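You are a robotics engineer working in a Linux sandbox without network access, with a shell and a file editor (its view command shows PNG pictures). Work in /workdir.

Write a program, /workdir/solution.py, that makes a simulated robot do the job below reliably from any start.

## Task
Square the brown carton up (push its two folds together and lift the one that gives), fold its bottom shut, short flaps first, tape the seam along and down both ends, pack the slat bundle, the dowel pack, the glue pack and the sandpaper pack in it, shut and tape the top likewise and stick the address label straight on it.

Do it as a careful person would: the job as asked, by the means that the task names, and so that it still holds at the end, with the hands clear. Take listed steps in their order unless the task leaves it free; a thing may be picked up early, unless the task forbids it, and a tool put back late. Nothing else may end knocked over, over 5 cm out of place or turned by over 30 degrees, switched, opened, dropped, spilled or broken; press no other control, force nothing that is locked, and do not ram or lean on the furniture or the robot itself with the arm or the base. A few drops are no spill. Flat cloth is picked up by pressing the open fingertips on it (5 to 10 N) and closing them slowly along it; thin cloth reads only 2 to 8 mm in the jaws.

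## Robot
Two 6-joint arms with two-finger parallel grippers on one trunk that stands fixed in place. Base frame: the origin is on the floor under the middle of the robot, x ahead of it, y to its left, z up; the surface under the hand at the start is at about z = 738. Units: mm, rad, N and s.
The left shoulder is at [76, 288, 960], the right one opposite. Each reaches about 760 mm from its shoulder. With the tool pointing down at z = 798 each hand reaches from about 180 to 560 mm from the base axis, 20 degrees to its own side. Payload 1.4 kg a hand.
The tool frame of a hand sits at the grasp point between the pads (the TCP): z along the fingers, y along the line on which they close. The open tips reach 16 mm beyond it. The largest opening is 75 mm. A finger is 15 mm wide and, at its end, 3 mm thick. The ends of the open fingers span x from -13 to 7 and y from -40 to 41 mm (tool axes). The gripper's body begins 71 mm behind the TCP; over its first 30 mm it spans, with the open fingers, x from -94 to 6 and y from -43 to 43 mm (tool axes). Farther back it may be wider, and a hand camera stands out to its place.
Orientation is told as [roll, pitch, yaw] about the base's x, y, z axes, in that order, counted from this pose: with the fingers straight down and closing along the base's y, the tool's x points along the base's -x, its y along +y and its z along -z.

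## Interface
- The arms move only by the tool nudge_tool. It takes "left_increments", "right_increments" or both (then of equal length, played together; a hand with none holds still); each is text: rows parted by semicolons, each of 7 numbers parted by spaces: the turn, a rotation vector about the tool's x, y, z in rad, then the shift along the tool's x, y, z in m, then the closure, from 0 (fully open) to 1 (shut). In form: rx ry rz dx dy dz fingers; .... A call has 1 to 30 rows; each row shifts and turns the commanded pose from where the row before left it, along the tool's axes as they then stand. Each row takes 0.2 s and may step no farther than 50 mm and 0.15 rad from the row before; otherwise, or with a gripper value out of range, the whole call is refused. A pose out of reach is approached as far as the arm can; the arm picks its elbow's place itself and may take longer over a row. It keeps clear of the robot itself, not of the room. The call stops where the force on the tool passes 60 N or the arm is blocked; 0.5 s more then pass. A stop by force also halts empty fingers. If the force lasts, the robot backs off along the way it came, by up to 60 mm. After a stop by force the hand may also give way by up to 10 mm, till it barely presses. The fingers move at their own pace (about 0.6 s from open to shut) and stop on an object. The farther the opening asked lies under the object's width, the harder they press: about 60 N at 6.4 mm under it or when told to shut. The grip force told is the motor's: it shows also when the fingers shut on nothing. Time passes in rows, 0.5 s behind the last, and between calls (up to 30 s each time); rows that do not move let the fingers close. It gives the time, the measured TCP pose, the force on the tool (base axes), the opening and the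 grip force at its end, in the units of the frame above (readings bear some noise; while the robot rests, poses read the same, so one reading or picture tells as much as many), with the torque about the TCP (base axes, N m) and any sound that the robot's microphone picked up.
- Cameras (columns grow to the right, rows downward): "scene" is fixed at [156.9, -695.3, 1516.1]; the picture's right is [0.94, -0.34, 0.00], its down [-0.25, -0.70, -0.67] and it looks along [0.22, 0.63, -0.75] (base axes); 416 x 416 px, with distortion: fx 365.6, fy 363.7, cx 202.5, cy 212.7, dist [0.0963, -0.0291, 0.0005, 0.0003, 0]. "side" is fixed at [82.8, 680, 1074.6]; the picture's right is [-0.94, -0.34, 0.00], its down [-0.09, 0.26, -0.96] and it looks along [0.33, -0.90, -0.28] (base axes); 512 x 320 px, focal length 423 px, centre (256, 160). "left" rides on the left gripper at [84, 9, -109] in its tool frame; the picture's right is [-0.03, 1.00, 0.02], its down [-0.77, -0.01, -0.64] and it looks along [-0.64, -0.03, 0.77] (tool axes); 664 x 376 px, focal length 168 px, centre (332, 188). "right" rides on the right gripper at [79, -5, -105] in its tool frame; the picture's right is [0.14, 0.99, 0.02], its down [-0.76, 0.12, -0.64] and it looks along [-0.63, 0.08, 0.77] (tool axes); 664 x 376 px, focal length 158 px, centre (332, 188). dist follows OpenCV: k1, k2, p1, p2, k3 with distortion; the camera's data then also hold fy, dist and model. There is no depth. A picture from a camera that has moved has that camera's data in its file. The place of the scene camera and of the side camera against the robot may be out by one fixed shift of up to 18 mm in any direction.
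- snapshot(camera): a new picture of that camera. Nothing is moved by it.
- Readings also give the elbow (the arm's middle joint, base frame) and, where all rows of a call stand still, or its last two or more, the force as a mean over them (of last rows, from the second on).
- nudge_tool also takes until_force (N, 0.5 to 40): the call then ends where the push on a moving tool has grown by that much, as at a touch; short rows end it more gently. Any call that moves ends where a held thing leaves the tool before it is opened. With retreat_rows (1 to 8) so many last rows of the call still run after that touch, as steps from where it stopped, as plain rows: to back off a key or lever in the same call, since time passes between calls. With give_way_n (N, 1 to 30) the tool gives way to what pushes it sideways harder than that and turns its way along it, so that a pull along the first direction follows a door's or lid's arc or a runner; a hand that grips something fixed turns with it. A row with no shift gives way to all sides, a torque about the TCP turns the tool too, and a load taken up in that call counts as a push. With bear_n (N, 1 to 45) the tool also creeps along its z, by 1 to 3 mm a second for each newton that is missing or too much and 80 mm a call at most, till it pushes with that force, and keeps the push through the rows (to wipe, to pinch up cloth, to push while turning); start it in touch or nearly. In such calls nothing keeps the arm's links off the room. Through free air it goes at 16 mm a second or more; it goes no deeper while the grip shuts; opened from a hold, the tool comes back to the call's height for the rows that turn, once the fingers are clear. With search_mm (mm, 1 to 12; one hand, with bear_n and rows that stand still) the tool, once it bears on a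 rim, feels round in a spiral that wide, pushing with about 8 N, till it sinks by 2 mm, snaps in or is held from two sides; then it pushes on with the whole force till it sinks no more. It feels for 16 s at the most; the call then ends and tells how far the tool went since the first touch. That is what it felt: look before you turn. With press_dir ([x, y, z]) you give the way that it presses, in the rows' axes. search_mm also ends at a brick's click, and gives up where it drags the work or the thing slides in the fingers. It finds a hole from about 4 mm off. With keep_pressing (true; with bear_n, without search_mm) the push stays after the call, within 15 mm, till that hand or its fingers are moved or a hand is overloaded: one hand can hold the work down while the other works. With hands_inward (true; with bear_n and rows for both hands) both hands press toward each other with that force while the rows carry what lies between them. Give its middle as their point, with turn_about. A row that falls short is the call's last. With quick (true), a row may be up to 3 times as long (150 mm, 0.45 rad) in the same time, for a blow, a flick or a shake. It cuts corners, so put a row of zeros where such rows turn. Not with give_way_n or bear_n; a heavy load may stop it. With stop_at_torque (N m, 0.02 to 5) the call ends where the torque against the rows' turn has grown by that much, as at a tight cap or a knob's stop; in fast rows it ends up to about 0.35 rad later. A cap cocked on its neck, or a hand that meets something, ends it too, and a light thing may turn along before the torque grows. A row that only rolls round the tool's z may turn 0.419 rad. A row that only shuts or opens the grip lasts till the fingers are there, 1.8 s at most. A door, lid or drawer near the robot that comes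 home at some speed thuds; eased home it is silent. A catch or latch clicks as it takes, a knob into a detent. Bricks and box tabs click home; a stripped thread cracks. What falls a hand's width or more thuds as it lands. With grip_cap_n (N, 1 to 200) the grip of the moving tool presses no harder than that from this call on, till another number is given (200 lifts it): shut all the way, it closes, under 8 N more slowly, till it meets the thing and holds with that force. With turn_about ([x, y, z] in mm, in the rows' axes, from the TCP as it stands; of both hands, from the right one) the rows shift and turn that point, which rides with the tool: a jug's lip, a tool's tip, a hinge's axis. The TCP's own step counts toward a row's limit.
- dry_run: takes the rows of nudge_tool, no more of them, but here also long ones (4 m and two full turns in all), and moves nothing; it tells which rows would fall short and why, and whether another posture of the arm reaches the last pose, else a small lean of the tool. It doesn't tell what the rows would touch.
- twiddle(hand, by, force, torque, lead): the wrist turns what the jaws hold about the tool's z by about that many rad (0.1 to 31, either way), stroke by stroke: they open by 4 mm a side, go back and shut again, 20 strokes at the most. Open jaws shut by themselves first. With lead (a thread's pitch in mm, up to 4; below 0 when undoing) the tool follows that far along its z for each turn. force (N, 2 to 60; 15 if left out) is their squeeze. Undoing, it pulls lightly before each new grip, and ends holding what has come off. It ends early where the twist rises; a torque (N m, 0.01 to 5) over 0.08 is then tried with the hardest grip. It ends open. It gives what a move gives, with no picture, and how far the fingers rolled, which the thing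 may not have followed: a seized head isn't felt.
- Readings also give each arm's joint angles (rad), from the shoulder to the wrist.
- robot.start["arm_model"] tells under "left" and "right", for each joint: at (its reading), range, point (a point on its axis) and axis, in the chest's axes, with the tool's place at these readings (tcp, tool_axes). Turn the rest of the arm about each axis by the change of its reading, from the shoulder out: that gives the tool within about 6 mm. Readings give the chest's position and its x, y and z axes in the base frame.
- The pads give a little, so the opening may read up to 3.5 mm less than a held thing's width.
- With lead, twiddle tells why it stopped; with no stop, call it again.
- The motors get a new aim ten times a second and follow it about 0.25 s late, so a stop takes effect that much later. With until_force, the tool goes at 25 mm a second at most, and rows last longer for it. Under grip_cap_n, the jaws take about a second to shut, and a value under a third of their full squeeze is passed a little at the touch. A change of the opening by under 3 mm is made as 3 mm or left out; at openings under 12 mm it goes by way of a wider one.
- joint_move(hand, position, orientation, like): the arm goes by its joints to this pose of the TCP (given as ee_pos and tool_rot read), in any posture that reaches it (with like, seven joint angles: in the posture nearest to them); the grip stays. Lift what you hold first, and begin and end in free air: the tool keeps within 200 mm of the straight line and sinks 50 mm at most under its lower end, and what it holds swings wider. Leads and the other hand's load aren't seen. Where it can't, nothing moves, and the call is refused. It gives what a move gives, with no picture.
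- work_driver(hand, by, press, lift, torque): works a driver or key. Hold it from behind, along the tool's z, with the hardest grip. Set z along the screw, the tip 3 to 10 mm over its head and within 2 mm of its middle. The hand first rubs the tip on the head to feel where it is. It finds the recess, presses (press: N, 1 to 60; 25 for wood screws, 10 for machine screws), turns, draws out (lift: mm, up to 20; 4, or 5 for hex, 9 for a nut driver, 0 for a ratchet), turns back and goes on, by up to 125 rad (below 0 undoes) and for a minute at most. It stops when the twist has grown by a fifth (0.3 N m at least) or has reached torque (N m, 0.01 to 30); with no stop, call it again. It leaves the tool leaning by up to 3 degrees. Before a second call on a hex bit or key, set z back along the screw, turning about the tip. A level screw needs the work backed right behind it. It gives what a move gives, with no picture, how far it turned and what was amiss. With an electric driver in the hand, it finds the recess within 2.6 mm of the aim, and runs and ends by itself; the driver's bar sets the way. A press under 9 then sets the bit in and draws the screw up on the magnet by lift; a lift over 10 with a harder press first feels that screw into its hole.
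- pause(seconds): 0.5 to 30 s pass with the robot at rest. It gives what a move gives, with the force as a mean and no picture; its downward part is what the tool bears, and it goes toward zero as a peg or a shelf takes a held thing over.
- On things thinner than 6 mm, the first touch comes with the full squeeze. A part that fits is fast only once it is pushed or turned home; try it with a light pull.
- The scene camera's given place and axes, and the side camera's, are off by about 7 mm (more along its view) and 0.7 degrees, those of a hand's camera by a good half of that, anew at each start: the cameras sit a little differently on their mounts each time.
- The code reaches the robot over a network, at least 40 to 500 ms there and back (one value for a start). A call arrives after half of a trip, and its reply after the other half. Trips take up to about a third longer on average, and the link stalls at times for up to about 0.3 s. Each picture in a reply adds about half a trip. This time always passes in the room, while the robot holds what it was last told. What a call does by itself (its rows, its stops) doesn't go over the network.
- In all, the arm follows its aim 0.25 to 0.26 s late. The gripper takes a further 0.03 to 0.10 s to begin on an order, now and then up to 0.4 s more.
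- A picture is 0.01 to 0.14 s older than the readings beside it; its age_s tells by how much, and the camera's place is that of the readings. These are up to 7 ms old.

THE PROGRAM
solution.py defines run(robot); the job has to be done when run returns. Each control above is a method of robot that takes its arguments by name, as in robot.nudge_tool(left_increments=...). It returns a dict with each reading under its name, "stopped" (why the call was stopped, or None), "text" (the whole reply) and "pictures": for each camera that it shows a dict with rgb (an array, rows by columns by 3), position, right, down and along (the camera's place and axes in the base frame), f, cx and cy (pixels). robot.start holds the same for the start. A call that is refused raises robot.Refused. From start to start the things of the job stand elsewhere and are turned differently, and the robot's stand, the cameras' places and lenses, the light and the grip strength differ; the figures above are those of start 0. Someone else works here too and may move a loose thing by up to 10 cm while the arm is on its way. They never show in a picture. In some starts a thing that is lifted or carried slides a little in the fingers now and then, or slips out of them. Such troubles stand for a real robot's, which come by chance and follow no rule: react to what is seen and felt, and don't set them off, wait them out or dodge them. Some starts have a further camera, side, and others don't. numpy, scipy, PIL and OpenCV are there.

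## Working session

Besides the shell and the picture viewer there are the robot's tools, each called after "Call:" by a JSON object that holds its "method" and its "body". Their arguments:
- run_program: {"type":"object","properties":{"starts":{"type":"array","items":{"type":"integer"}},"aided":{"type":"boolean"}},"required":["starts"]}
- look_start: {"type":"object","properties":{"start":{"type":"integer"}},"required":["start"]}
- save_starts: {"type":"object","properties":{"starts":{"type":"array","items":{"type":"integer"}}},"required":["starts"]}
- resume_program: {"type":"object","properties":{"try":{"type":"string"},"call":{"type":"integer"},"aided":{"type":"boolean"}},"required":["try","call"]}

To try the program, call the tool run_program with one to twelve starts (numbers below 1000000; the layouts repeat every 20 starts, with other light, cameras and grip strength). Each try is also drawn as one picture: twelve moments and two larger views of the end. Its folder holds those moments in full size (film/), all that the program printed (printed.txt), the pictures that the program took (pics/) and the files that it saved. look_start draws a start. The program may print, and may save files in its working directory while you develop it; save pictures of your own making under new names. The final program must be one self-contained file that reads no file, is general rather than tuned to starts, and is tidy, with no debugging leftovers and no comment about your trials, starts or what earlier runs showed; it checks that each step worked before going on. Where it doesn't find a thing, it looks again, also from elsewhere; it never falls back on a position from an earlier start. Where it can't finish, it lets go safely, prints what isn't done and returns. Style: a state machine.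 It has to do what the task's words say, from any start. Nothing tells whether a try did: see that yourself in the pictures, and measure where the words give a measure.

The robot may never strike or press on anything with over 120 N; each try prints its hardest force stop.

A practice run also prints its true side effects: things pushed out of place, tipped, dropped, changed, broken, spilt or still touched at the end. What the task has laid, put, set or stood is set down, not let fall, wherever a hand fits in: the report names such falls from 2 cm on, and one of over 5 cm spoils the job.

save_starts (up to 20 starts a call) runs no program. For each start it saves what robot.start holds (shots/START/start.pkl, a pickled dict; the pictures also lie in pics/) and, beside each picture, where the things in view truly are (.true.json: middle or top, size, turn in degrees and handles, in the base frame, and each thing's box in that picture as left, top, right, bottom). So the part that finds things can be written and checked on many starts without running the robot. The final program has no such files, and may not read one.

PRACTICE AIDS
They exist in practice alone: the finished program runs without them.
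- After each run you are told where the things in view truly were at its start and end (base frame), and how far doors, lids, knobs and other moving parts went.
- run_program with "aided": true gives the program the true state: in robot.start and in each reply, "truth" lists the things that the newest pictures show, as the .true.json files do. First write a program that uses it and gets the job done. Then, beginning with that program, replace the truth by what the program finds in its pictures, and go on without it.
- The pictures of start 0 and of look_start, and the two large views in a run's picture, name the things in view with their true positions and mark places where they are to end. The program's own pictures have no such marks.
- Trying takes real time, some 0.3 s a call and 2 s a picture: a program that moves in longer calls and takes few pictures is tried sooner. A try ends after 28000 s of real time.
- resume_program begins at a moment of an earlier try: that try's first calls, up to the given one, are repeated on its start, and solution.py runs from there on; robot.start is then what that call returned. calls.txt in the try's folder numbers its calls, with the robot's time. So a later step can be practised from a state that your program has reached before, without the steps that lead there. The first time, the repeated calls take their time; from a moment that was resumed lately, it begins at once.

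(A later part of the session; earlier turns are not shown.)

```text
start 149: the program ran to its end; ended at 418 s after 225 calls; force stops 0; side effects: none; picture: runs/083_start149/film.png
truly, at the start (base frame, mm): brown carton middle [412.0, -93.0, 738.0], turned -84.0 degrees; slat bundle middle [380.0, 155.0, 748.0], turned 173.0 degrees; brown carton inside top [367.0, -98.0, 825.0], turned -84.0 degrees; dowel pack middle [625.0, -21.0, 754.0], turned -53.0 degrees; glue pack middle [542.0, 182.0, 755.0], turned -47.0 degrees; sandpaper pack middle [424.0, 291.0, 750.0], turned -135.0 degrees; address label middle [603.0, -431.0, 812.0], turned -123.0 degrees; brown carton back bottom flap middle [337.0, -273.0, 748.0], turned to 0.0 degrees (shut 90.0, open 0.0); brown carton front bottom flap middle [319.0, -104.0, 738.0], turned to 0.0 degrees (shut 90.0, open 0.0); brown carton back wall middle [431.0, -262.0, 748.0], turned to 178.0 degrees (shut 90.0, open 0.0); brown carton left bottom flap middle [319.0, -69.0, 745.0], turned to 0.0 degrees (shut 90.0, open 0.0); brown carton left wall middle [408.0, -59.0, 745.0], turned to 2.0 degrees (shut 90.0, open 0.0); brown carton back top flap middle [524.0, -252.0, 748.0], turned to 0.0 degrees (shut 90.0, open 0.0); brown carton front top flap middle [505.0, -83.0, 738.0], turned to 0.0 degrees (shut 90.0, open 0.0); brown carton left top flap middle [497.0, -49.0, 745.0], turned to 0.0 degrees (shut 90.0, open 0.0); red tape gun middle [315.0, -515.0, 766.0], turned 58.0 degrees
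truly, at the end (base frame, mm): brown carton middle [382.0, 90.0, 738.0], turned -89.0 degrees; slat bundle middle [402.0, 437.0, 748.0], turned 160.0 degrees; brown carton inside top [338.0, 90.0, 825.0], turned -89.0 degrees; dowel pack middle [634.0, -13.0, 754.0], turned -53.0 degrees; glue pack middle [580.0, 437.0, 755.0], turned 0.0 degrees; sandpaper pack middle [561.0, 339.0, 750.0], turned -80.0 degrees; address label middle [603.0, -431.0, 812.0], turned -123.0 degrees; red tape gun middle [315.0, -515.0, 766.0], turned 58.0 degrees; label feeder middle [624.0, -446.0, 774.0], turned -123.0 degrees; brown carton left wall middle [382.0, 125.0, 745.0], turned to 2.0 degrees (shut 90.0, open 0.0); brown carton left bottom flap middle [292.0, 124.0, 745.0], turned to 0.0 degrees (shut 90.0, open 0.0); brown carton right wall middle [385.0, -115.0, 741.0], turned to 2.0 degrees (shut 90.0, open 0.0)
truly, parts that move: brown carton back bottom flap turns from 90 (shut) to 0 (open) degrees: 0 at the start, 0 to 0 on the way, 0 at the end; brown carton front bottom flap turns from 90 (shut) to 0 (open) degrees: 0 at the start, 0 to 0 on the way, 0 at the end; brown carton back wall turns from 90 (shut) to 0 (open) degrees: 178 at the start, 178 to 178 on the way, 178 at the end; brown carton left bottom flap turns from 90 (shut) to 0 (open) degrees: 0 at the start, 0 to 0 on the way, 0 at the end; brown carton left wall turns from 90 (shut) to 0 (open) degrees: 2 at the start, 2 to 2 on the way, 2 at the end; brown carton back top flap turns from 90 (shut) to 0 (open) degrees: 0 at the start, 0 to 0 on the way, 0 at the end; brown carton front top flap turns from 90 (shut) to 0 (open) degrees: 0 at the start, 0 to 0 on the way, 0 at the end; brown carton left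 top flap turns from 90 (shut) to 0 (open) degrees: 0 at the start, 0 to 0 on the way, 0 at the end
clear space: the move ended early: stopped in row 1 (left hand): the held thing left the tool; the commanded pose is now the measured one
clear space: the move ended early: out of reach
clear space: the move ended early: out of reach
clear space: the move ended early: stopped in row 5 (left hand): the held thing left the tool; the commanded pose is now the measured one
clear space: the move ended early: out of reach
clear space: the move ended early: out of reach
Not done: squaring the carton, shutting and taping its bottom, packing it, shutting and taping its top, sticking the label on

start 155: the program ran to its end; ended at 1941 s after 961 calls; force stops 0; side effects: none; picture: runs/083_start155/film.png
truly, at the start (base frame, mm): brown carton middle [359.0, -124.0, 743.0], turned -95.0 degrees; slat bundle middle [432.0, 63.0, 753.0], turned 157.0 degrees; brown carton inside top [314.0, -120.0, 829.0], turned -95.0 degrees; dowel pack middle [409.0, 261.0, 758.0], turned -146.0 degrees; glue pack middle [562.0, 162.0, 759.0], turned -159.0 degrees; sandpaper pack middle [557.0, -165.0, 754.0], turned 106.0 degrees; address label middle [516.0, -497.0, 816.0], turned -103.0 degrees; brown carton back wall middle [343.0, -293.0, 753.0], turned to 178.0 degrees (shut 90.0, open 0.0); brown carton left wall middle [362.0, -89.0, 750.0], turned to 2.0 degrees (shut 90.0, open 0.0); brown carton front bottom flap middle [265.0, -116.0, 743.0], turned to 0.0 degrees (shut 90.0, open 0.0); brown carton back bottom flap middle [249.0, -285.0, 753.0], turned to 0.0 degrees (shut 90.0, open 0.0); brown carton left bottom flap middle [272.0, -81.0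, 750.0], turned to 0.0 degrees (shut 90.0, open 0.0); brown carton front top flap middle [452.0, -133.0, 743.0], turned to 0.0 degrees (shut 90.0, open 0.0); brown carton back top flap middle [436.0, -302.0, 753.0], turned to 0.0 degrees (shut 90.0, open 0.0); brown carton right wall middle [340.0, -329.0, 746.0], turned to 2.0 degrees (shut 90.0, open 0.0); brown carton left top flap middle [451.0, -97.0, 750.0], turned to 0.0 degrees (shut 90.0, open 0.0)
truly, at the end (base frame, mm): brown carton middle [471.0, 21.0, 793.0], turned -69.0 degrees; slat bundle middle [423.0, 10.0, 760.0], turned -66.0 degrees; brown carton inside top [390.0, -9.0, 749.0], turned -69.0 degrees; dowel pack middle [347.0, 5.0, 787.0], turned -68.0 degrees; glue pack middle [420.0, 23.0, 790.0], turned -69.0 degrees; sandpaper pack middle [364.0, -40.0, 760.0], turned 113.0 degrees; address label middle [353.0, -18.0, 846.0], turned 21.0 degrees; red tape gun middle [300.0, -524.0, 770.0], turned 33.0 degrees; label feeder middle [542.0, -503.0, 778.0], turned -103.0 degrees; brown carton right wall middle [433.0, -123.0, 793.0], turned to 89.9 degrees (shut 90.0, open 0.0); brown carton right top flap middle [418.0, -83.0, 840.0], turned to 89.9 degrees (shut 90.0, open 0.0); brown carton left wall middle [347.0, 104.0, 793.0], turned to 89.9 degrees (shut 90.0, open 0.0); brown carton left top flap middle [362.0, 64.0, 840.0], turned to 89.9 degrees (shut 90.0, open 0.0)
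truly, parts that move: brown carton back wall turns from 90 (shut) to 0 (open) degrees: 178 at the start, 45 to 178 on the way, 90.1 at the end; brown carton left wall turns from 90 (shut) to 0 (open) degrees: 2 at the start, 2 to 135 on the way, 89.9 at the end; brown carton front bottom flap turns from 90 (shut) to 0 (open) degrees: 0 at the start, -4.7 to 90.4 on the way, 90 at the end; brown carton back bottom flap turns from 90 (shut) to 0 (open) degrees: 0 at the start, -22 to 90.3 on the way, 90 at the end; brown carton left bottom flap turns from 90 (shut) to 0 (open) degrees: 0 at the start, -2.1 to 159.7 on the way, 89.7 at the end; brown carton front top flap turns from 90 (shut) to 0 (open) degrees: 0 at the start, -1.7 to 90.3 on the way, 90.1 at the end; brown carton back top flap turns from 90 (shut) to 0 (open) degrees: 0 at the start, -20 to 90.2 on the way, 90.1 at the end; brown carton right wall turns from 90 (shut) to 0 (open) degrees: 2 at the start, 2 to 135 on the way, 89.9 at the end
clear space: the dowel pack has moved
pack: the move ended early: stopped in row 14 (left hand): the held thing left the tool; the commanded pose is now the measured one
pack: the move ended early: stopped in row 10 (left hand): the held thing left the tool; the commanded pose is now the measured one

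start 141: the program ran to its end; ended at 1694 s after 870 calls; force stops 0; side effects: none; picture: runs/083_start141/film.png
truly, at the start (base frame, mm): brown carton middle [365.0, 106.0, 750.0], turned -54.0 degrees; slat bundle middle [406.0, 437.0, 760.0], turned -125.0 degrees; brown carton inside top [329.0, 80.0, 836.0], turned -54.0 degrees; dowel pack middle [254.0, 376.0, 764.0], turned 35.0 degrees; glue pack middle [581.0, 242.0, 765.0], turned -59.0 degrees; sandpaper pack middle [598.0, 100.0, 760.0], turned 136.0 degrees; address label middle [758.0, -226.0, 823.0], turned -83.0 degrees; brown carton front bottom flap middle [289.0, 51.0, 750.0], turned to 0.0 degrees (shut 90.0, open 0.0); brown carton left wall middle [344.0, 135.0, 757.0], turned to 2.0 degrees (shut 90.0, open 0.0); brown carton left top flap middle [417.0, 188.0, 757.0], turned to 0.0 degrees (shut 90.0, open 0.0); brown carton left bottom flap middle [272.0, 81.0, 757.0], turned to 0.0 degrees (shut 90.0, open 0.0); brown carton back bottom flap middle [390.0, -86.0, 760.0], turned to 0.0 degrees (shut 90.0, open 0.0); brown carton front top flap middle [441.0, 162.0, 750.0], turned to 0.0 degrees (shut 90.0, open 0.0); brown carton right bottom flap middle [413.0, -112.0, 753.0], turned to -0.0 degrees (shut 90.0, open 0.0); brown carton back wall middle [465.0, -31.0, 760.0], turned to 178.0 degrees (shut 90.0, open 0.0); brown carton right wall middle [486.0, -59.0, 753.0], turned to 2.0 degrees (shut 90.0, open 0.0)
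truly, at the end (base frame, mm): brown carton middle [463.0, 31.0, 800.0], turned -63.0 degrees; slat bundle middle [417.0, 8.0, 767.0], turned -65.0 degrees; dowel pack middle [350.0, -23.0, 794.0], turned 116.0 degrees; glue pack middle [406.0, 30.0, 796.0], turned 115.0 degrees; sandpaper pack middle [339.0, -6.0, 767.0], turned -63.0 degrees; address label middle [353.0, -28.0, 853.0], turned 27.0 degrees; red tape gun middle [519.0, -358.0, 777.0], turned -29.0 degrees; brown carton right top flap middle [421.0, -78.0, 847.0], turned to 89.9 degrees (shut 90.0, open 0.0); brown carton right wall middle [440.0, -117.0, 800.0], turned to 89.9 degrees (shut 90.0, open 0.0); brown carton left wall middle [330.0, 101.0, 800.0], turned to 89.9 degrees (shut 90.0, open 0.0); brown carton left top flap middle [350.0, 62.0, 847.0], turned to 89.9 degrees (shut 90.0, open 0.0); brown carton back top flap middle [346.0, -28.0, 851.0], turned to 90.2 degrees (shut 90.0, open 0.0)
truly, parts that move: brown carton front bottom flap turns from 90 (shut) to 0 (open) degrees: 0 at the start, -2 to 90.4 on the way, 90 at the end; brown carton left wall turns from 90 (shut) to 0 (open) degrees: 2 at the start, 2 to 135 on the way, 89.9 at the end; brown carton left top flap turns from 90 (shut) to 0 (open) degrees: 0 at the start, 0 to 101.4 on the way, 89.9 at the end; brown carton left bottom flap turns from 90 (shut) to 0 (open) degrees: 0 at the start, 0 to 159.1 on the way, 89.7 at the end; brown carton back bottom flap turns from 90 (shut) to 0 (open) degrees: 0 at the start, -18.8 to 90.3 on the way, 90 at the end; brown carton front top flap turns from 90 (shut) to 0 (open) degrees: 0 at the start, -2.6 to 90.3 on the way, 90.1 at the end; brown carton right bottom flap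 turns from 90 (shut) to 0 (open) degrees: -0 at the start, -0 to 152.7 on the way, 89.7 at the end; brown carton back wall turns from 90 (shut) to 0 (open) degrees: 178 at the start, 45 to 178 on the way, 90.1 at the end

start 123: the program ran to its end; ended at 325 s after 150 calls; force stops 0; side effects: none; picture: runs/083_start123/film.png
truly, at the start (base frame, mm): brown carton middle [406.0, 112.0, 752.0], turned -59.0 degrees; slat bundle middle [263.0, 341.0, 761.0], turned 94.0 degrees; brown carton inside top [368.0, 88.0, 838.0], turned -59.0 degrees; dowel pack middle [347.0, 347.0, 765.0], turned 50.0 degrees; glue pack middle [472.0, 388.0, 766.0], turned 159.0 degrees; sandpaper pack middle [640.0, 223.0, 761.0], turned -51.0 degrees; address label middle [659.0, -269.0, 825.0], turned -102.0 degrees; brown carton front bottom flap middle [326.0, 63.0, 752.0], turned to 0.0 degrees (shut 90.0, open 0.0); brown carton left bottom flap middle [311.0, 95.0, 758.0], turned to 0.0 degrees (shut 90.0, open 0.0); brown carton back bottom flap middle [415.0, -82.0, 761.0], turned to 0.0 degrees (shut 90.0, open 0.0); brown carton left wall middle [388.0, 142.0, 758.0], turned to 2.0 degrees (shut 90.0, open 0.0); brown carton back wall middle [495.0, -33.0, 761.0], turned to 178.0 degrees (shut 90.0, open 0.0); brown carton left top flap middle [465.0, 189.0, 758.0], turned to 0.0 degrees (shut 90.0, open 0.0); brown carton front top flap middle [487.0, 161.0, 752.0], turned to 0.0 degrees (shut 90.0, open 0.0); brown carton back top flap middle [575.0, 16.0, 761.0], turned to 0.0 degrees (shut 90.0, open 0.0); brown carton right top flap middle [590.0, -16.0, 755.0], turned to -0.0 degrees (shut 90.0, open 0.0)
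truly, at the end (base frame, mm): brown carton middle [348.0, 167.0, 752.0], turned -90.0 degrees; slat bundle middle [323.0, 498.0, 761.0], turned 0.0 degrees; brown carton inside top [304.0, 167.0, 838.0], turned -90.0 degrees; dowel pack middle [263.0, 580.0, 765.0], turned 0.0 degrees; glue pack middle [539.0, 323.0, 766.0], turned -80.0 degrees; sandpaper pack middle [697.0, 261.0, 761.0], turned -65.0 degrees; address label middle [659.0, -269.0, 825.0], turned -102.0 degrees; red tape gun middle [421.0, -314.0, 779.0], turned -31.0 degrees; brown carton left wall middle [348.0, 202.0, 758.0], turned to 2.0 degrees (shut 90.0, open 0.0); brown carton left top flap middle [438.0, 202.0, 758.0], turned to 0.0 degrees (shut 90.0, open 0.0); brown carton left bottom flap middle [258.0, 202.0, 758.0], turned to 0.0 degrees (shut 90.0, open 0.0); brown carton front top flap middle [442.0, 167.0, 752.0], turned to 0.0 degrees (shut 90.0, open 0.0); brown carton front bottom flap middle [255.0, 167.0, 752.0], turned to 0.0 degrees (shut 90.0, open 0.0)
truly, parts that move: brown carton front bottom flap turns from 90 (shut) to 0 (open) degrees: 0 at the start, 0 to 0 on the way, 0 at the end; brown carton left bottom flap turns from 90 (shut) to 0 (open) degrees: 0 at the start, 0 to 0 on the way, 0 at the end; brown carton back bottom flap turns from 90 (shut) to 0 (open) degrees: 0 at the start, 0 to 0 on the way, 0 at the end; brown carton left wall turns from 90 (shut) to 0 (open) degrees: 2 at the start, 2 to 2 on the way, 2 at the end; brown carton back wall turns from 90 (shut) to 0 (open) degrees: 178 at the start, 178 to 178 on the way, 178 at the end; brown carton left top flap turns from 90 (shut) to 0 (open) degrees: 0 at the start, 0 to 0 on the way, 0 at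 the end; brown carton front top flap turns from 90 (shut) to 0 (open) degrees: 0 at the start, 0 to 0 on the way, 0 at the end; brown carton back top flap turns from 90 (shut) to 0 (open) degrees: 0 at the start, 0 to 0 on the way, 0 at the end
clear space: the sandpaper pack isn't in the hand
clear space: the sandpaper pack isn't in the hand
clear space: there is no room to push it along
clear space: there is no room to push it along
clear space: there is no room to push it along
clear space: there is no room to push it along
Not done: squaring the carton, shutting and taping its bottom, packing it, shutting and taping its top, sticking the label on

start 125: the program ran to its end; ended at 2059 s after 881 calls; force stops 0; side effects: none; picture: runs/083_start125/film.png
truly, at the start (base frame, mm): brown carton middle [253.0, 16.0, 743.0], turned -90.0 degrees; slat bundle middle [331.0, 262.0, 752.0], turned -170.0 degrees; brown carton inside top [208.0, 16.0, 829.0], turned -90.0 degrees; dowel pack middle [310.0, 343.0, 756.0], turned -34.0 degrees; glue pack middle [477.0, 31.0, 757.0], turned 16.0 degrees; sandpaper pack middle [522.0, 357.0, 752.0], turned -97.0 degrees; address label middle [512.0, -216.0, 816.0], turned -84.0 degrees; brown carton back wall middle [253.0, -154.0, 752.0], turned to 178.0 degrees (shut 90.0, open 0.0); brown carton left top flap middle [342.0, 51.0, 749.0], turned to 0.0 degrees (shut 90.0, open 0.0); brown carton left wall middle [252.0, 51.0, 749.0], turned to 2.0 degrees (shut 90.0, open 0.0); brown carton front top flap middle [346.0, 16.0, 743.0], turned to 0.0 degrees (shut 90.0, open 0.0); brown carton back top flap middle [347.0, -154.0, 752.0], turned to 0.0 degrees (shut 90.0, open 0.0); brown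 carton front bottom flap middle [159.0, 15.0, 743.0], turned to 0.0 degrees (shut 90.0, open 0.0); brown carton back bottom flap middle [160.0, -154.0, 752.0], turned to 0.0 degrees (shut 90.0, open 0.0); brown carton left bottom flap middle [162.0, 51.0, 749.0], turned to 0.0 degrees (shut 90.0, open 0.0); label feeder middle [538.0, -213.0, 778.0], turned -84.0 degrees
truly, at the end (base frame, mm): brown carton middle [434.0, 47.0, 793.0], turned -73.0 degrees; slat bundle middle [392.0, 44.0, 760.0], turned -74.0 degrees; brown carton inside top [351.0, 22.0, 749.0], turned -73.0 degrees; glue pack middle [386.0, 67.0, 787.0], turned 106.0 degrees; sandpaper pack middle [323.0, 35.0, 758.0], turned -78.0 degrees; address label middle [312.0, 13.0, 846.0], turned 18.0 degrees; red tape gun middle [484.0, -412.0, 770.0], turned 57.0 degrees; brown carton left wall middle [315.0, 138.0, 793.0], turned to 89.5 degrees (shut 90.0, open 0.0); brown carton left top flap middle [328.0, 97.0, 840.0], turned to 89.7 degrees (shut 90.0, open 0.0); label feeder middle [538.0, -213.0, 778.0], turned -84.0 degrees; brown carton right wall middle [386.0, -95.0, 793.0], turned to 89.5 degrees (shut 90.0, open 0.0); brown carton right top flap middle [373.0, -54.0, 840.0], turned to 89.7 degrees (shut 90.0, open 0.0); brown carton front top flap middle [392.0, 35.0, 844.0], turned to 90.0 degrees (shut 90.0, open 0.0)
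truly, parts that move: brown carton back wall turns from 90 (shut) to 0 (open) degrees: 178 at the start, 45 to 178 on the way, 90.5 at the end; brown carton left top flap turns from 90 (shut) to 0 (open) degrees: 0 at the start, -0.6 to 111.8 on the way, 89.7 at the end; brown carton left wall turns from 90 (shut) to 0 (open) degrees: 2 at the start, 2 to 135 on the way, 89.5 at the end; brown carton front top flap turns from 90 (shut) to 0 (open) degrees: 0 at the start, -0.4 to 90.3 on the way, 90 at the end; brown carton back top flap turns from 90 (shut) to 0 (open) degrees: 0 at the start, -22.3 to 90.3 on the way, 89.5 at the end; brown carton front bottom flap turns from 90 (shut) to 0 (open) degrees: 0 at the start, -1 to 90.3 on the way, 90 at the end; brown carton back bottom flap turns from 90 (shut) to 0 (open) degrees: 0 at the start, -18.3 to 90.3 on the way, 90 at the end; brown carton left bottom flap turns from 90 (shut) to 0 (open) degrees: 0 at the start, -0.4 to 147.1 on the way, 89.7 at the end

start 128: the program ran to its end; ended at 2333 s after 1144 calls; force stops 0; side effects: none; picture: runs/083_start128/film.png
truly, at the start (base frame, mm): brown carton middle [393.0, -45.0, 750.0], turned -98.0 degrees; slat bundle middle [360.0, 284.0, 760.0], turned -147.0 degrees; brown carton inside top [349.0, -39.0, 836.0], turned -98.0 degrees; dowel pack middle [520.0, 319.0, 764.0], turned -152.0 degrees; glue pack middle [586.0, 112.0, 765.0], turned -1.0 degrees; sandpaper pack middle [647.0, -147.0, 760.0], turned 96.0 degrees; address label middle [556.0, -415.0, 823.0], turned -98.0 degrees; red tape gun middle [358.0, -492.0, 777.0], turned -2.0 degrees; brown carton left bottom flap middle [309.0, 2.0, 757.0], turned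 to 0.0 degrees (shut 90.0, open 0.0); brown carton left wall middle [398.0, -10.0, 757.0], turned to 2.0 degrees (shut 90.0, open 0.0); brown carton front bottom flap middle [300.0, -33.0, 750.0], turned to 0.0 degrees (shut 90.0, open 0.0); brown carton left top flap middle [487.0, -22.0, 757.0], turned to 0.0 degrees (shut 90.0, open 0.0); brown carton right bottom flap middle [277.0, -236.0, 753.0], turned to -0.0 degrees (shut 90.0, open 0.0); brown carton right wall middle [366.0, -248.0, 753.0], turned to 2.0 degrees (shut 90.0, open 0.0); brown carton front top flap middle [486.0, -57.0, 750.0], turned to 0.0 degrees (shut 90.0, open 0.0); brown carton back bottom flap middle [278.0, -201.0, 760.0], turned to 0.0 degrees (shut 90.0, open 0.0)
truly, at the end (base frame, mm): brown carton middle [512.0, -15.0, 800.0], turned -73.0 degrees; slat bundle middle [459.0, -32.0, 767.0], turned -73.0 degrees; brown carton inside top [429.0, -40.0, 756.0], turned -73.0 degrees; dowel pack middle [385.0, 13.0, 781.0], turned -73.0 degrees; glue pack middle [458.0, -18.0, 795.0], turned 106.0 degrees; sandpaper pack middle [405.0, -74.0, 766.0], turned 107.0 degrees; address label middle [380.0, -48.0, 853.0], turned 17.0 degrees; red tape gun middle [345.0, -492.0, 777.0], turned 1.0 degrees; label feeder middle [582.0, -418.0, 785.0], turned -98.0 degrees; brown carton right top flap middle [451.0, -115.0, 847.0], turned to 89.8 degrees (shut 90.0, open 0.0); brown carton right wall middle [464.0, -156.0, 800.0], turned to 89.9 degrees (shut 90.0, open 0.0); brown carton back top flap middle [387.0, -52.0, 851.0], turned to 90.0 degrees (shut 90.0, open 0.0); brown carton left wall middle [394.0, 77.0, 800.0], turned to 89.9 degrees (shut 90.0, open 0.0); brown carton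 back wall middle [346.0, -65.0, 800.0], turned to 90.1 degrees (shut 90.0, open 0.0); brown carton left top flap middle [406.0, 36.0, 847.0], turned to 89.8 degrees (shut 90.0, open 0.0)
truly, parts that move: brown carton left bottom flap turns from 90 (shut) to 0 (open) degrees: 0 at the start, 0 to 155.9 on the way, 89.7 at the end; brown carton left wall turns from 90 (shut) to 0 (open) degrees: 2 at the start, 2 to 135 on the way, 89.9 at the end; brown carton front bottom flap turns from 90 (shut) to 0 (open) degrees: 0 at the start, -1 to 90.4 on the way, 90 at the end; brown carton left top flap turns from 90 (shut) to 0 (open) degrees: 0 at the start, 0 to 106.9 on the way, 89.8 at the end; brown carton right bottom flap turns from 90 (shut) to 0 (open) degrees: -0 at the start, -0.8 to 153.2 on the way, 89.7 at the end; brown carton right wall turns from 90 (shut) to 0 (open) degrees: 2 at the start, 2 to 135 on the way, 89.9 at the end; brown carton front top flap turns from 90 (shut) to 0 (open) degrees: 0 at the start, -1.4 to 90.3 on the way, 90 at the end; brown carton back bottom flap turns from 90 (shut) to 0 (open) degrees: 0 at the start, -21.8 to 90.4 on the way, 90 at the end
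pack: the move ended early: stopped in row 6 (left hand): the held thing left the tool; the commanded pose is now the measured one
tape: the move ended early: stopped in row 21 (right hand): the held thing left the tool; the commanded pose is now the measured one
tape: the move ended early: stopped in row 1 (right hand): the held thing left the tool; the commanded pose is now the measured one
return gun: the tape gun has moved

start 131: the program ran to its end; ended at 1853 s after 901 calls; force stops 0; side effects: none; picture: runs/083_start131/film.png
truly, at the start (base frame, mm): brown carton middle [355.0, -125.0, 747.0], turned -74.0 degrees; slat bundle middle [339.0, 62.0, 757.0], turned 10.0 degrees; brown carton inside top [312.0, -137.0, 834.0], turned -74.0 degrees; dowel pack middle [491.0, 251.0, 761.0], turned 164.0 degrees; glue pack middle [354.0, 172.0, 762.0], turned -174.0 degrees; sandpaper pack middle [606.0, 200.0, 757.0], turned 120.0 degrees; address label middle [635.0, -484.0, 821.0], turned -101.0 degrees; brown carton front bottom flap middle [264.0, -150.0, 747.0], turned to 0.0 degrees (shut 90.0, open 0.0); brown carton left bottom flap middle [258.0, -116.0, 754.0], turned to 0.0 degrees (shut 90.0, open 0.0); brown carton left wall middle [345.0, -91.0, 754.0], turned to 2.0 degrees (shut 90.0, open 0.0); brown carton left top flap middle [431.0, -66.0, 754.0], turned to 0.0 degrees (shut 90.0, open 0.0); brown carton back bottom flap middle [311.0, -314.0, 757.0], turned to 0.0 degrees (shut 90.0, open 0.0); brown carton back wall middle [401.0, -288.0, 757.0], turned to 178.0 degrees (shut 90.0, open 0.0); brown carton right bottom flap middle [324.0, -346.0, 750.0], turned to -0.0 degrees (shut 90.0, open 0.0); brown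 carton front top flap middle [445.0, -99.0, 747.0], turned to 0.0 degrees (shut 90.0, open 0.0); brown carton right wall middle [411.0, -322.0, 750.0], turned to 2.0 degrees (shut 90.0, open 0.0)
truly, at the end (base frame, mm): brown carton middle [461.0, 34.0, 798.0], turned -61.0 degrees; slat bundle middle [412.0, 5.0, 765.0], turned 113.0 degrees; brown carton inside top [386.0, -8.0, 754.0], turned -61.0 degrees; dowel pack middle [340.0, -9.0, 791.0], turned 108.0 degrees; glue pack middle [402.0, 28.0, 793.0], turned -68.0 degrees; sandpaper pack middle [341.0, -5.0, 764.0], turned -70.0 degrees; address label middle [422.0, 15.0, 851.0], turned 30.0 degrees; red tape gun middle [415.0, -557.0, 775.0], turned 62.0 degrees; brown carton right top flap middle [424.0, -77.0, 845.0], turned to 89.8 degrees (shut 90.0, open 0.0); brown carton right wall middle [445.0, -115.0, 798.0], turned to 89.9 degrees (shut 90.0, open 0.0); label feeder middle [661.0, -489.0, 783.0], turned -100.0 degrees; brown carton left wall middle [326.0, 98.0, 798.0], turned to 89.9 degrees (shut 90.0, open 0.0); brown carton left top flap middle [347.0, 60.0, 845.0], turned to 89.8 degrees (shut 90.0, open 0.0); brown carton back top flap middle [348.0, -30.0, 849.0], turned to 89.9 degrees (shut 90.0, open 0.0)
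truly, parts that move: brown carton front bottom flap turns from 90 (shut) to 0 (open) degrees: 0 at the start, -6 to 90.4 on the way, 90 at the end; brown carton left bottom flap turns from 90 (shut) to 0 (open) degrees: 0 at the start, -0.7 to 162.3 on the way, 89.7 at the end; brown carton left wall turns from 90 (shut) to 0 (open) degrees: 2 at the start, 2 to 135 on the way, 89.9 at the end; brown carton left top flap turns from 90 (shut) to 0 (open) degrees: 0 at the start, 0 to 103.6 on the way, 89.8 at the end; brown carton back bottom flap turns from 90 (shut) to 0 (open) degrees: 0 at the start, -21 to 90.3 on the way, 90 at the end; brown carton back wall turns from 90 (shut) to 0 (open) degrees: 178 at the start, 45 to 178 on the way, 90.1 at the end; brown carton right bottom flap turns from 90 (shut) to 0 (open) degrees: -0 at the start, -0.6 to 151.2 on the way, 89.8 at the end; brown carton front top flap turns from 90 (shut) to 0 (open) degrees: 0 at the start, -0.3 to 90.3 on the way, 90.1 at the end

start 133: the program ran to its end; ended at 1829 s after 910 calls; force stops 0; side effects: none; picture: runs/083_start133/film.png
truly, at the start (base frame, mm): brown carton middle [299.0, 36.0, 735.0], turned -75.0 degrees; slat bundle middle [320.0, 224.0, 745.0], turned -179.0 degrees; brown carton inside top [256.0, 24.0, 822.0], turned -75.0 degrees; dowel pack middle [406.0, 337.0, 749.0], turned 55.0 degrees; glue pack middle [229.0, 300.0, 750.0], turned -175.0 degrees; sandpaper pack middle [494.0, 159.0, 745.0], turned -137.0 degrees; address label middle [542.0, -211.0, 808.0], turned -91.0 degrees; brown carton back bottom flap middle [254.0, -153.0, 745.0], turned to 0.0 degrees (shut 90.0, open 0.0); brown carton back wall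 middle [344.0, -128.0, 745.0], turned to 178.0 degrees (shut 90.0, open 0.0); brown carton front bottom flap middle [209.0, 11.0, 735.0], turned to 0.0 degrees (shut 90.0, open 0.0); brown carton left bottom flap middle [203.0, 46.0, 742.0], turned to 0.0 degrees (shut 90.0, open 0.0); brown carton left wall middle [290.0, 70.0, 742.0], turned to 2.0 degrees (shut 90.0, open 0.0); brown carton right bottom flap middle [267.0, -186.0, 738.0], turned to -0.0 degrees (shut 90.0, open 0.0); brown carton right wall middle [353.0, -162.0, 738.0], turned to 2.0 degrees (shut 90.0, open 0.0); brown carton back top flap middle [435.0, -103.0, 745.0], turned to 0.0 degrees (shut 90.0, open 0.0); brown carton front top flap middle [390.0, 61.0, 735.0], turned to 0.0 degrees (shut 90.0, open 0.0)
truly, at the end (base frame, mm): brown carton middle [459.0, 72.0, 785.0], turned -64.0 degrees; slat bundle middle [423.0, 56.0, 752.0], turned -64.0 degrees; brown carton inside top [381.0, 34.0, 741.0], turned -64.0 degrees; dowel pack middle [329.0, 31.0, 779.0], turned 112.0 degrees; glue pack middle [414.0, 77.0, 781.0], turned -64.0 degrees; sandpaper pack middle [331.0, 35.0, 751.0], turned -68.0 degrees; address label middle [342.0, 16.0, 838.0], turned 26.0 degrees; red tape gun middle [398.0, -434.0, 762.0], turned 32.0 degrees; brown carton left top flap middle [347.0, 105.0, 832.0], turned to 89.8 degrees (shut 90.0, open 0.0); brown carton left wall middle [328.0, 143.0, 786.0], turned to 89.8 degrees (shut 90.0, open 0.0); label feeder middle [569.0, -211.0, 771.0], turned -91.0 degrees; brown carton front top flap middle [420.0, 53.0, 836.0], turned to 90.1 degrees (shut 90.0, open 0.0); brown carton right wall middle [435.0, -75.0, 786.0], turned to 89.8 degrees (shut 90.0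, open 0.0)
truly, parts that move: brown carton back bottom flap turns from 90 (shut) to 0 (open) degrees: 0 at the start, -16.2 to 90.5 on the way, 90 at the end; brown carton back wall turns from 90 (shut) to 0 (open) degrees: 178 at the start, 45 to 178 on the way, 90.2 at the end; brown carton front bottom flap turns from 90 (shut) to 0 (open) degrees: 0 at the start, -7.7 to 90.3 on the way, 90 at the end; brown carton left bottom flap turns from 90 (shut) to 0 (open) degrees: 0 at the start, 0 to 154.3 on the way, 89.7 at the end; brown carton left wall turns from 90 (shut) to 0 (open) degrees: 2 at the start, 2 to 135 on the way, 89.8 at the end; brown carton right bottom flap turns from 90 (shut) to 0 (open) degrees: -0 at the start, -1.2 to 161.6 on the way, 89.7 at the end; brown carton right wall turns from 90 (shut) to 0 (open) degrees: 2 at the start, 2 to 135 on the way, 89.8 at the end; brown carton back top flap turns from 90 (shut) to 0 (open) degrees: 0 at the start, -20.1 to 90.3 on the way, 89.9 at the end

start 137: the program ran to its end; ended at 1957 s after 898 calls; force stops 0; side effects: none; picture: runs/083_start137/film.png
truly, at the start (base frame, mm): brown carton middle [328.0, -128.0, 739.0], turned -101.0 degrees; slat bundle middle [381.0, 73.0, 749.0], turned -28.0 degrees; brown carton inside top [284.0, -119.0, 825.0], turned -101.0 degrees; dowel pack middle [304.0, 264.0, 753.0], turned 119.0 degrees; glue pack middle [447.0, 250.0, 754.0], turned 8.0 degrees; sandpaper pack middle [579.0, -128.0, 749.0], turned 39.0 degrees; address label middle [467.0, -507.0, 812.0], turned -101.0 degrees; brown carton back wall middle [295.0, -294.0, 749.0], turned to 178.0 degrees (shut 90.0, open 0.0); brown carton back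 top flap middle [387.0, -312.0, 749.0], turned to 0.0 degrees (shut 90.0, open 0.0); brown carton back bottom flap middle [203.0, -276.0, 749.0], turned to 0.0 degrees (shut 90.0, open 0.0); brown carton left wall middle [334.0, -93.0, 746.0], turned to 2.0 degrees (shut 90.0, open 0.0); brown carton front top flap middle [420.0, -146.0, 739.0], turned to 0.0 degrees (shut 90.0, open 0.0); brown carton left top flap middle [423.0, -111.0, 746.0], turned to 0.0 degrees (shut 90.0, open 0.0); brown carton front bottom flap middle [236.0, -109.0, 739.0], turned to 0.0 degrees (shut 90.0, open 0.0); brown carton left bottom flap middle [246.0, -76.0, 746.0], turned to 0.0 degrees (shut 90.0, open 0.0); red tape gun middle [268.0, -546.0, 766.0], turned -18.0 degrees
truly, at the end (base frame, mm): brown carton middle [459.0, 21.0, 789.0], turned -64.0 degrees; slat bundle middle [405.0, 1.0, 756.0], turned 119.0 degrees; brown carton inside top [381.0, -17.0, 745.0], turned -64.0 degrees; dowel pack middle [361.0, -49.0, 783.0], turned -65.0 degrees; glue pack middle [393.0, 14.0, 785.0], turned -63.0 degrees; sandpaper pack middle [360.0, -45.0, 755.0], turned -66.0 degrees; address label middle [344.0, -32.0, 842.0], turned 24.0 degrees; label feeder middle [492.0, -512.0, 774.0], turned -101.0 degrees; red tape gun middle [255.0, -550.0, 766.0], turned -12.0 degrees; brown carton right top flap middle [415.0, -87.0, 836.0], turned to 89.8 degrees (shut 90.0, open 0.0); brown carton right wall middle [434.0, -126.0, 789.0], turned to 89.9 degrees (shut 90.0, open 0.0); brown carton left wall middle [328.0, 93.0, 789.0], turned to 89.9 degrees (shut 90.0, open 0.0); brown carton left top flap middle [346.0, 54.0, 836.0], turned to 89.8 degrees (shut 90.0, open 0.0); brown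 carton back top flap middle [342.0, -36.0, 840.0], turned to 89.8 degrees (shut 90.0, open 0.0)
truly, parts that move: brown carton back wall turns from 90 (shut) to 0 (open) degrees: 178 at the start, 45 to 178 on the way, 90.1 at the end; brown carton back top flap turns from 90 (shut) to 0 (open) degrees: 0 at the start, -21 to 90.3 on the way, 89.8 at the end; brown carton back bottom flap turns from 90 (shut) to 0 (open) degrees: 0 at the start, -22.1 to 90.3 on the way, 90 at the end; brown carton left wall turns from 90 (shut) to 0 (open) degrees: 2 at the start, 2 to 135 on the way, 89.9 at the end; brown carton front top flap turns from 90 (shut) to 0 (open) degrees: 0 at the start, -0.4 to 90.3 on the way, 90 at the end; brown carton left top flap turns from 90 (shut) to 0 (open) degrees: 0 at the start, -0.2 to 112.6 on the way, 89.8 at the end; brown carton front bottom flap turns from 90 (shut) to 0 (open) degrees: 0 at the start, -4.8 to 90.3 on the way, 90 at the end; brown carton left bottom flap turns from 90 (shut) to 0 (open) degrees: 0 at the start, 0 to 141.2 on the way, 89.7 at the end
clear space: the dowel pack has moved
```

```bash
cd /workdir/dev; ls; wc -l kin.py body.py sight.py find.py things.py carton.py arms.py plan.py bench.py job.py hook.py
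```

```text
a.sh
arms.py
bench.py
bench_059.bak
bench_073.bak
body.py
c.sh
c1.py
c2.py
c3.py
c4.py
cal.pkl
carton.py
cb.py
cd.py
clean_082.py
cmd.py
dbg.py
design.py
ed.py
f1.py
f2.py
fake.py
final.sh
find.py
fk.sh
found.pkl
fv.py
g1.py
g2.py
g3.py
g4.py
gauge.pkl
gun.py
hook.py
job.py
job_059.bak
job_073.bak
k1.py
k2.py
kin.py
l1.py
l2.py
l3.py
l4.py
l5.py
l6.py
l7.py
lay.pkl
lay.py
lk.py
lv.py
m.sh
m1.py
m2.py
mk.sh
mkx.sh
o.sh
old
pf.py
pk.py
plan.py
r.sh
rb.py
sets.py
sheet.py
sight.py
sight_060.bak
smoke.py
sq.py
sq2.py
st.py
su.py
sv.py
t2.py
t3.py
t4.py
t5.py
things.py
things_073.bak
top.py
tp.py
tq.py
ve.py
viz.py
w1.py
x1.py
x_flip1.py
x_flip2.py
x_pad.py
xlib.py
   171 kin.py
   111 body.py
   176 sight.py
   154 find.py
   114 things.py
   105 carton.py
   139 arms.py
    72 plan.py
   416 bench.py
   941 job.py
   159 hook.py
  2558 total
```

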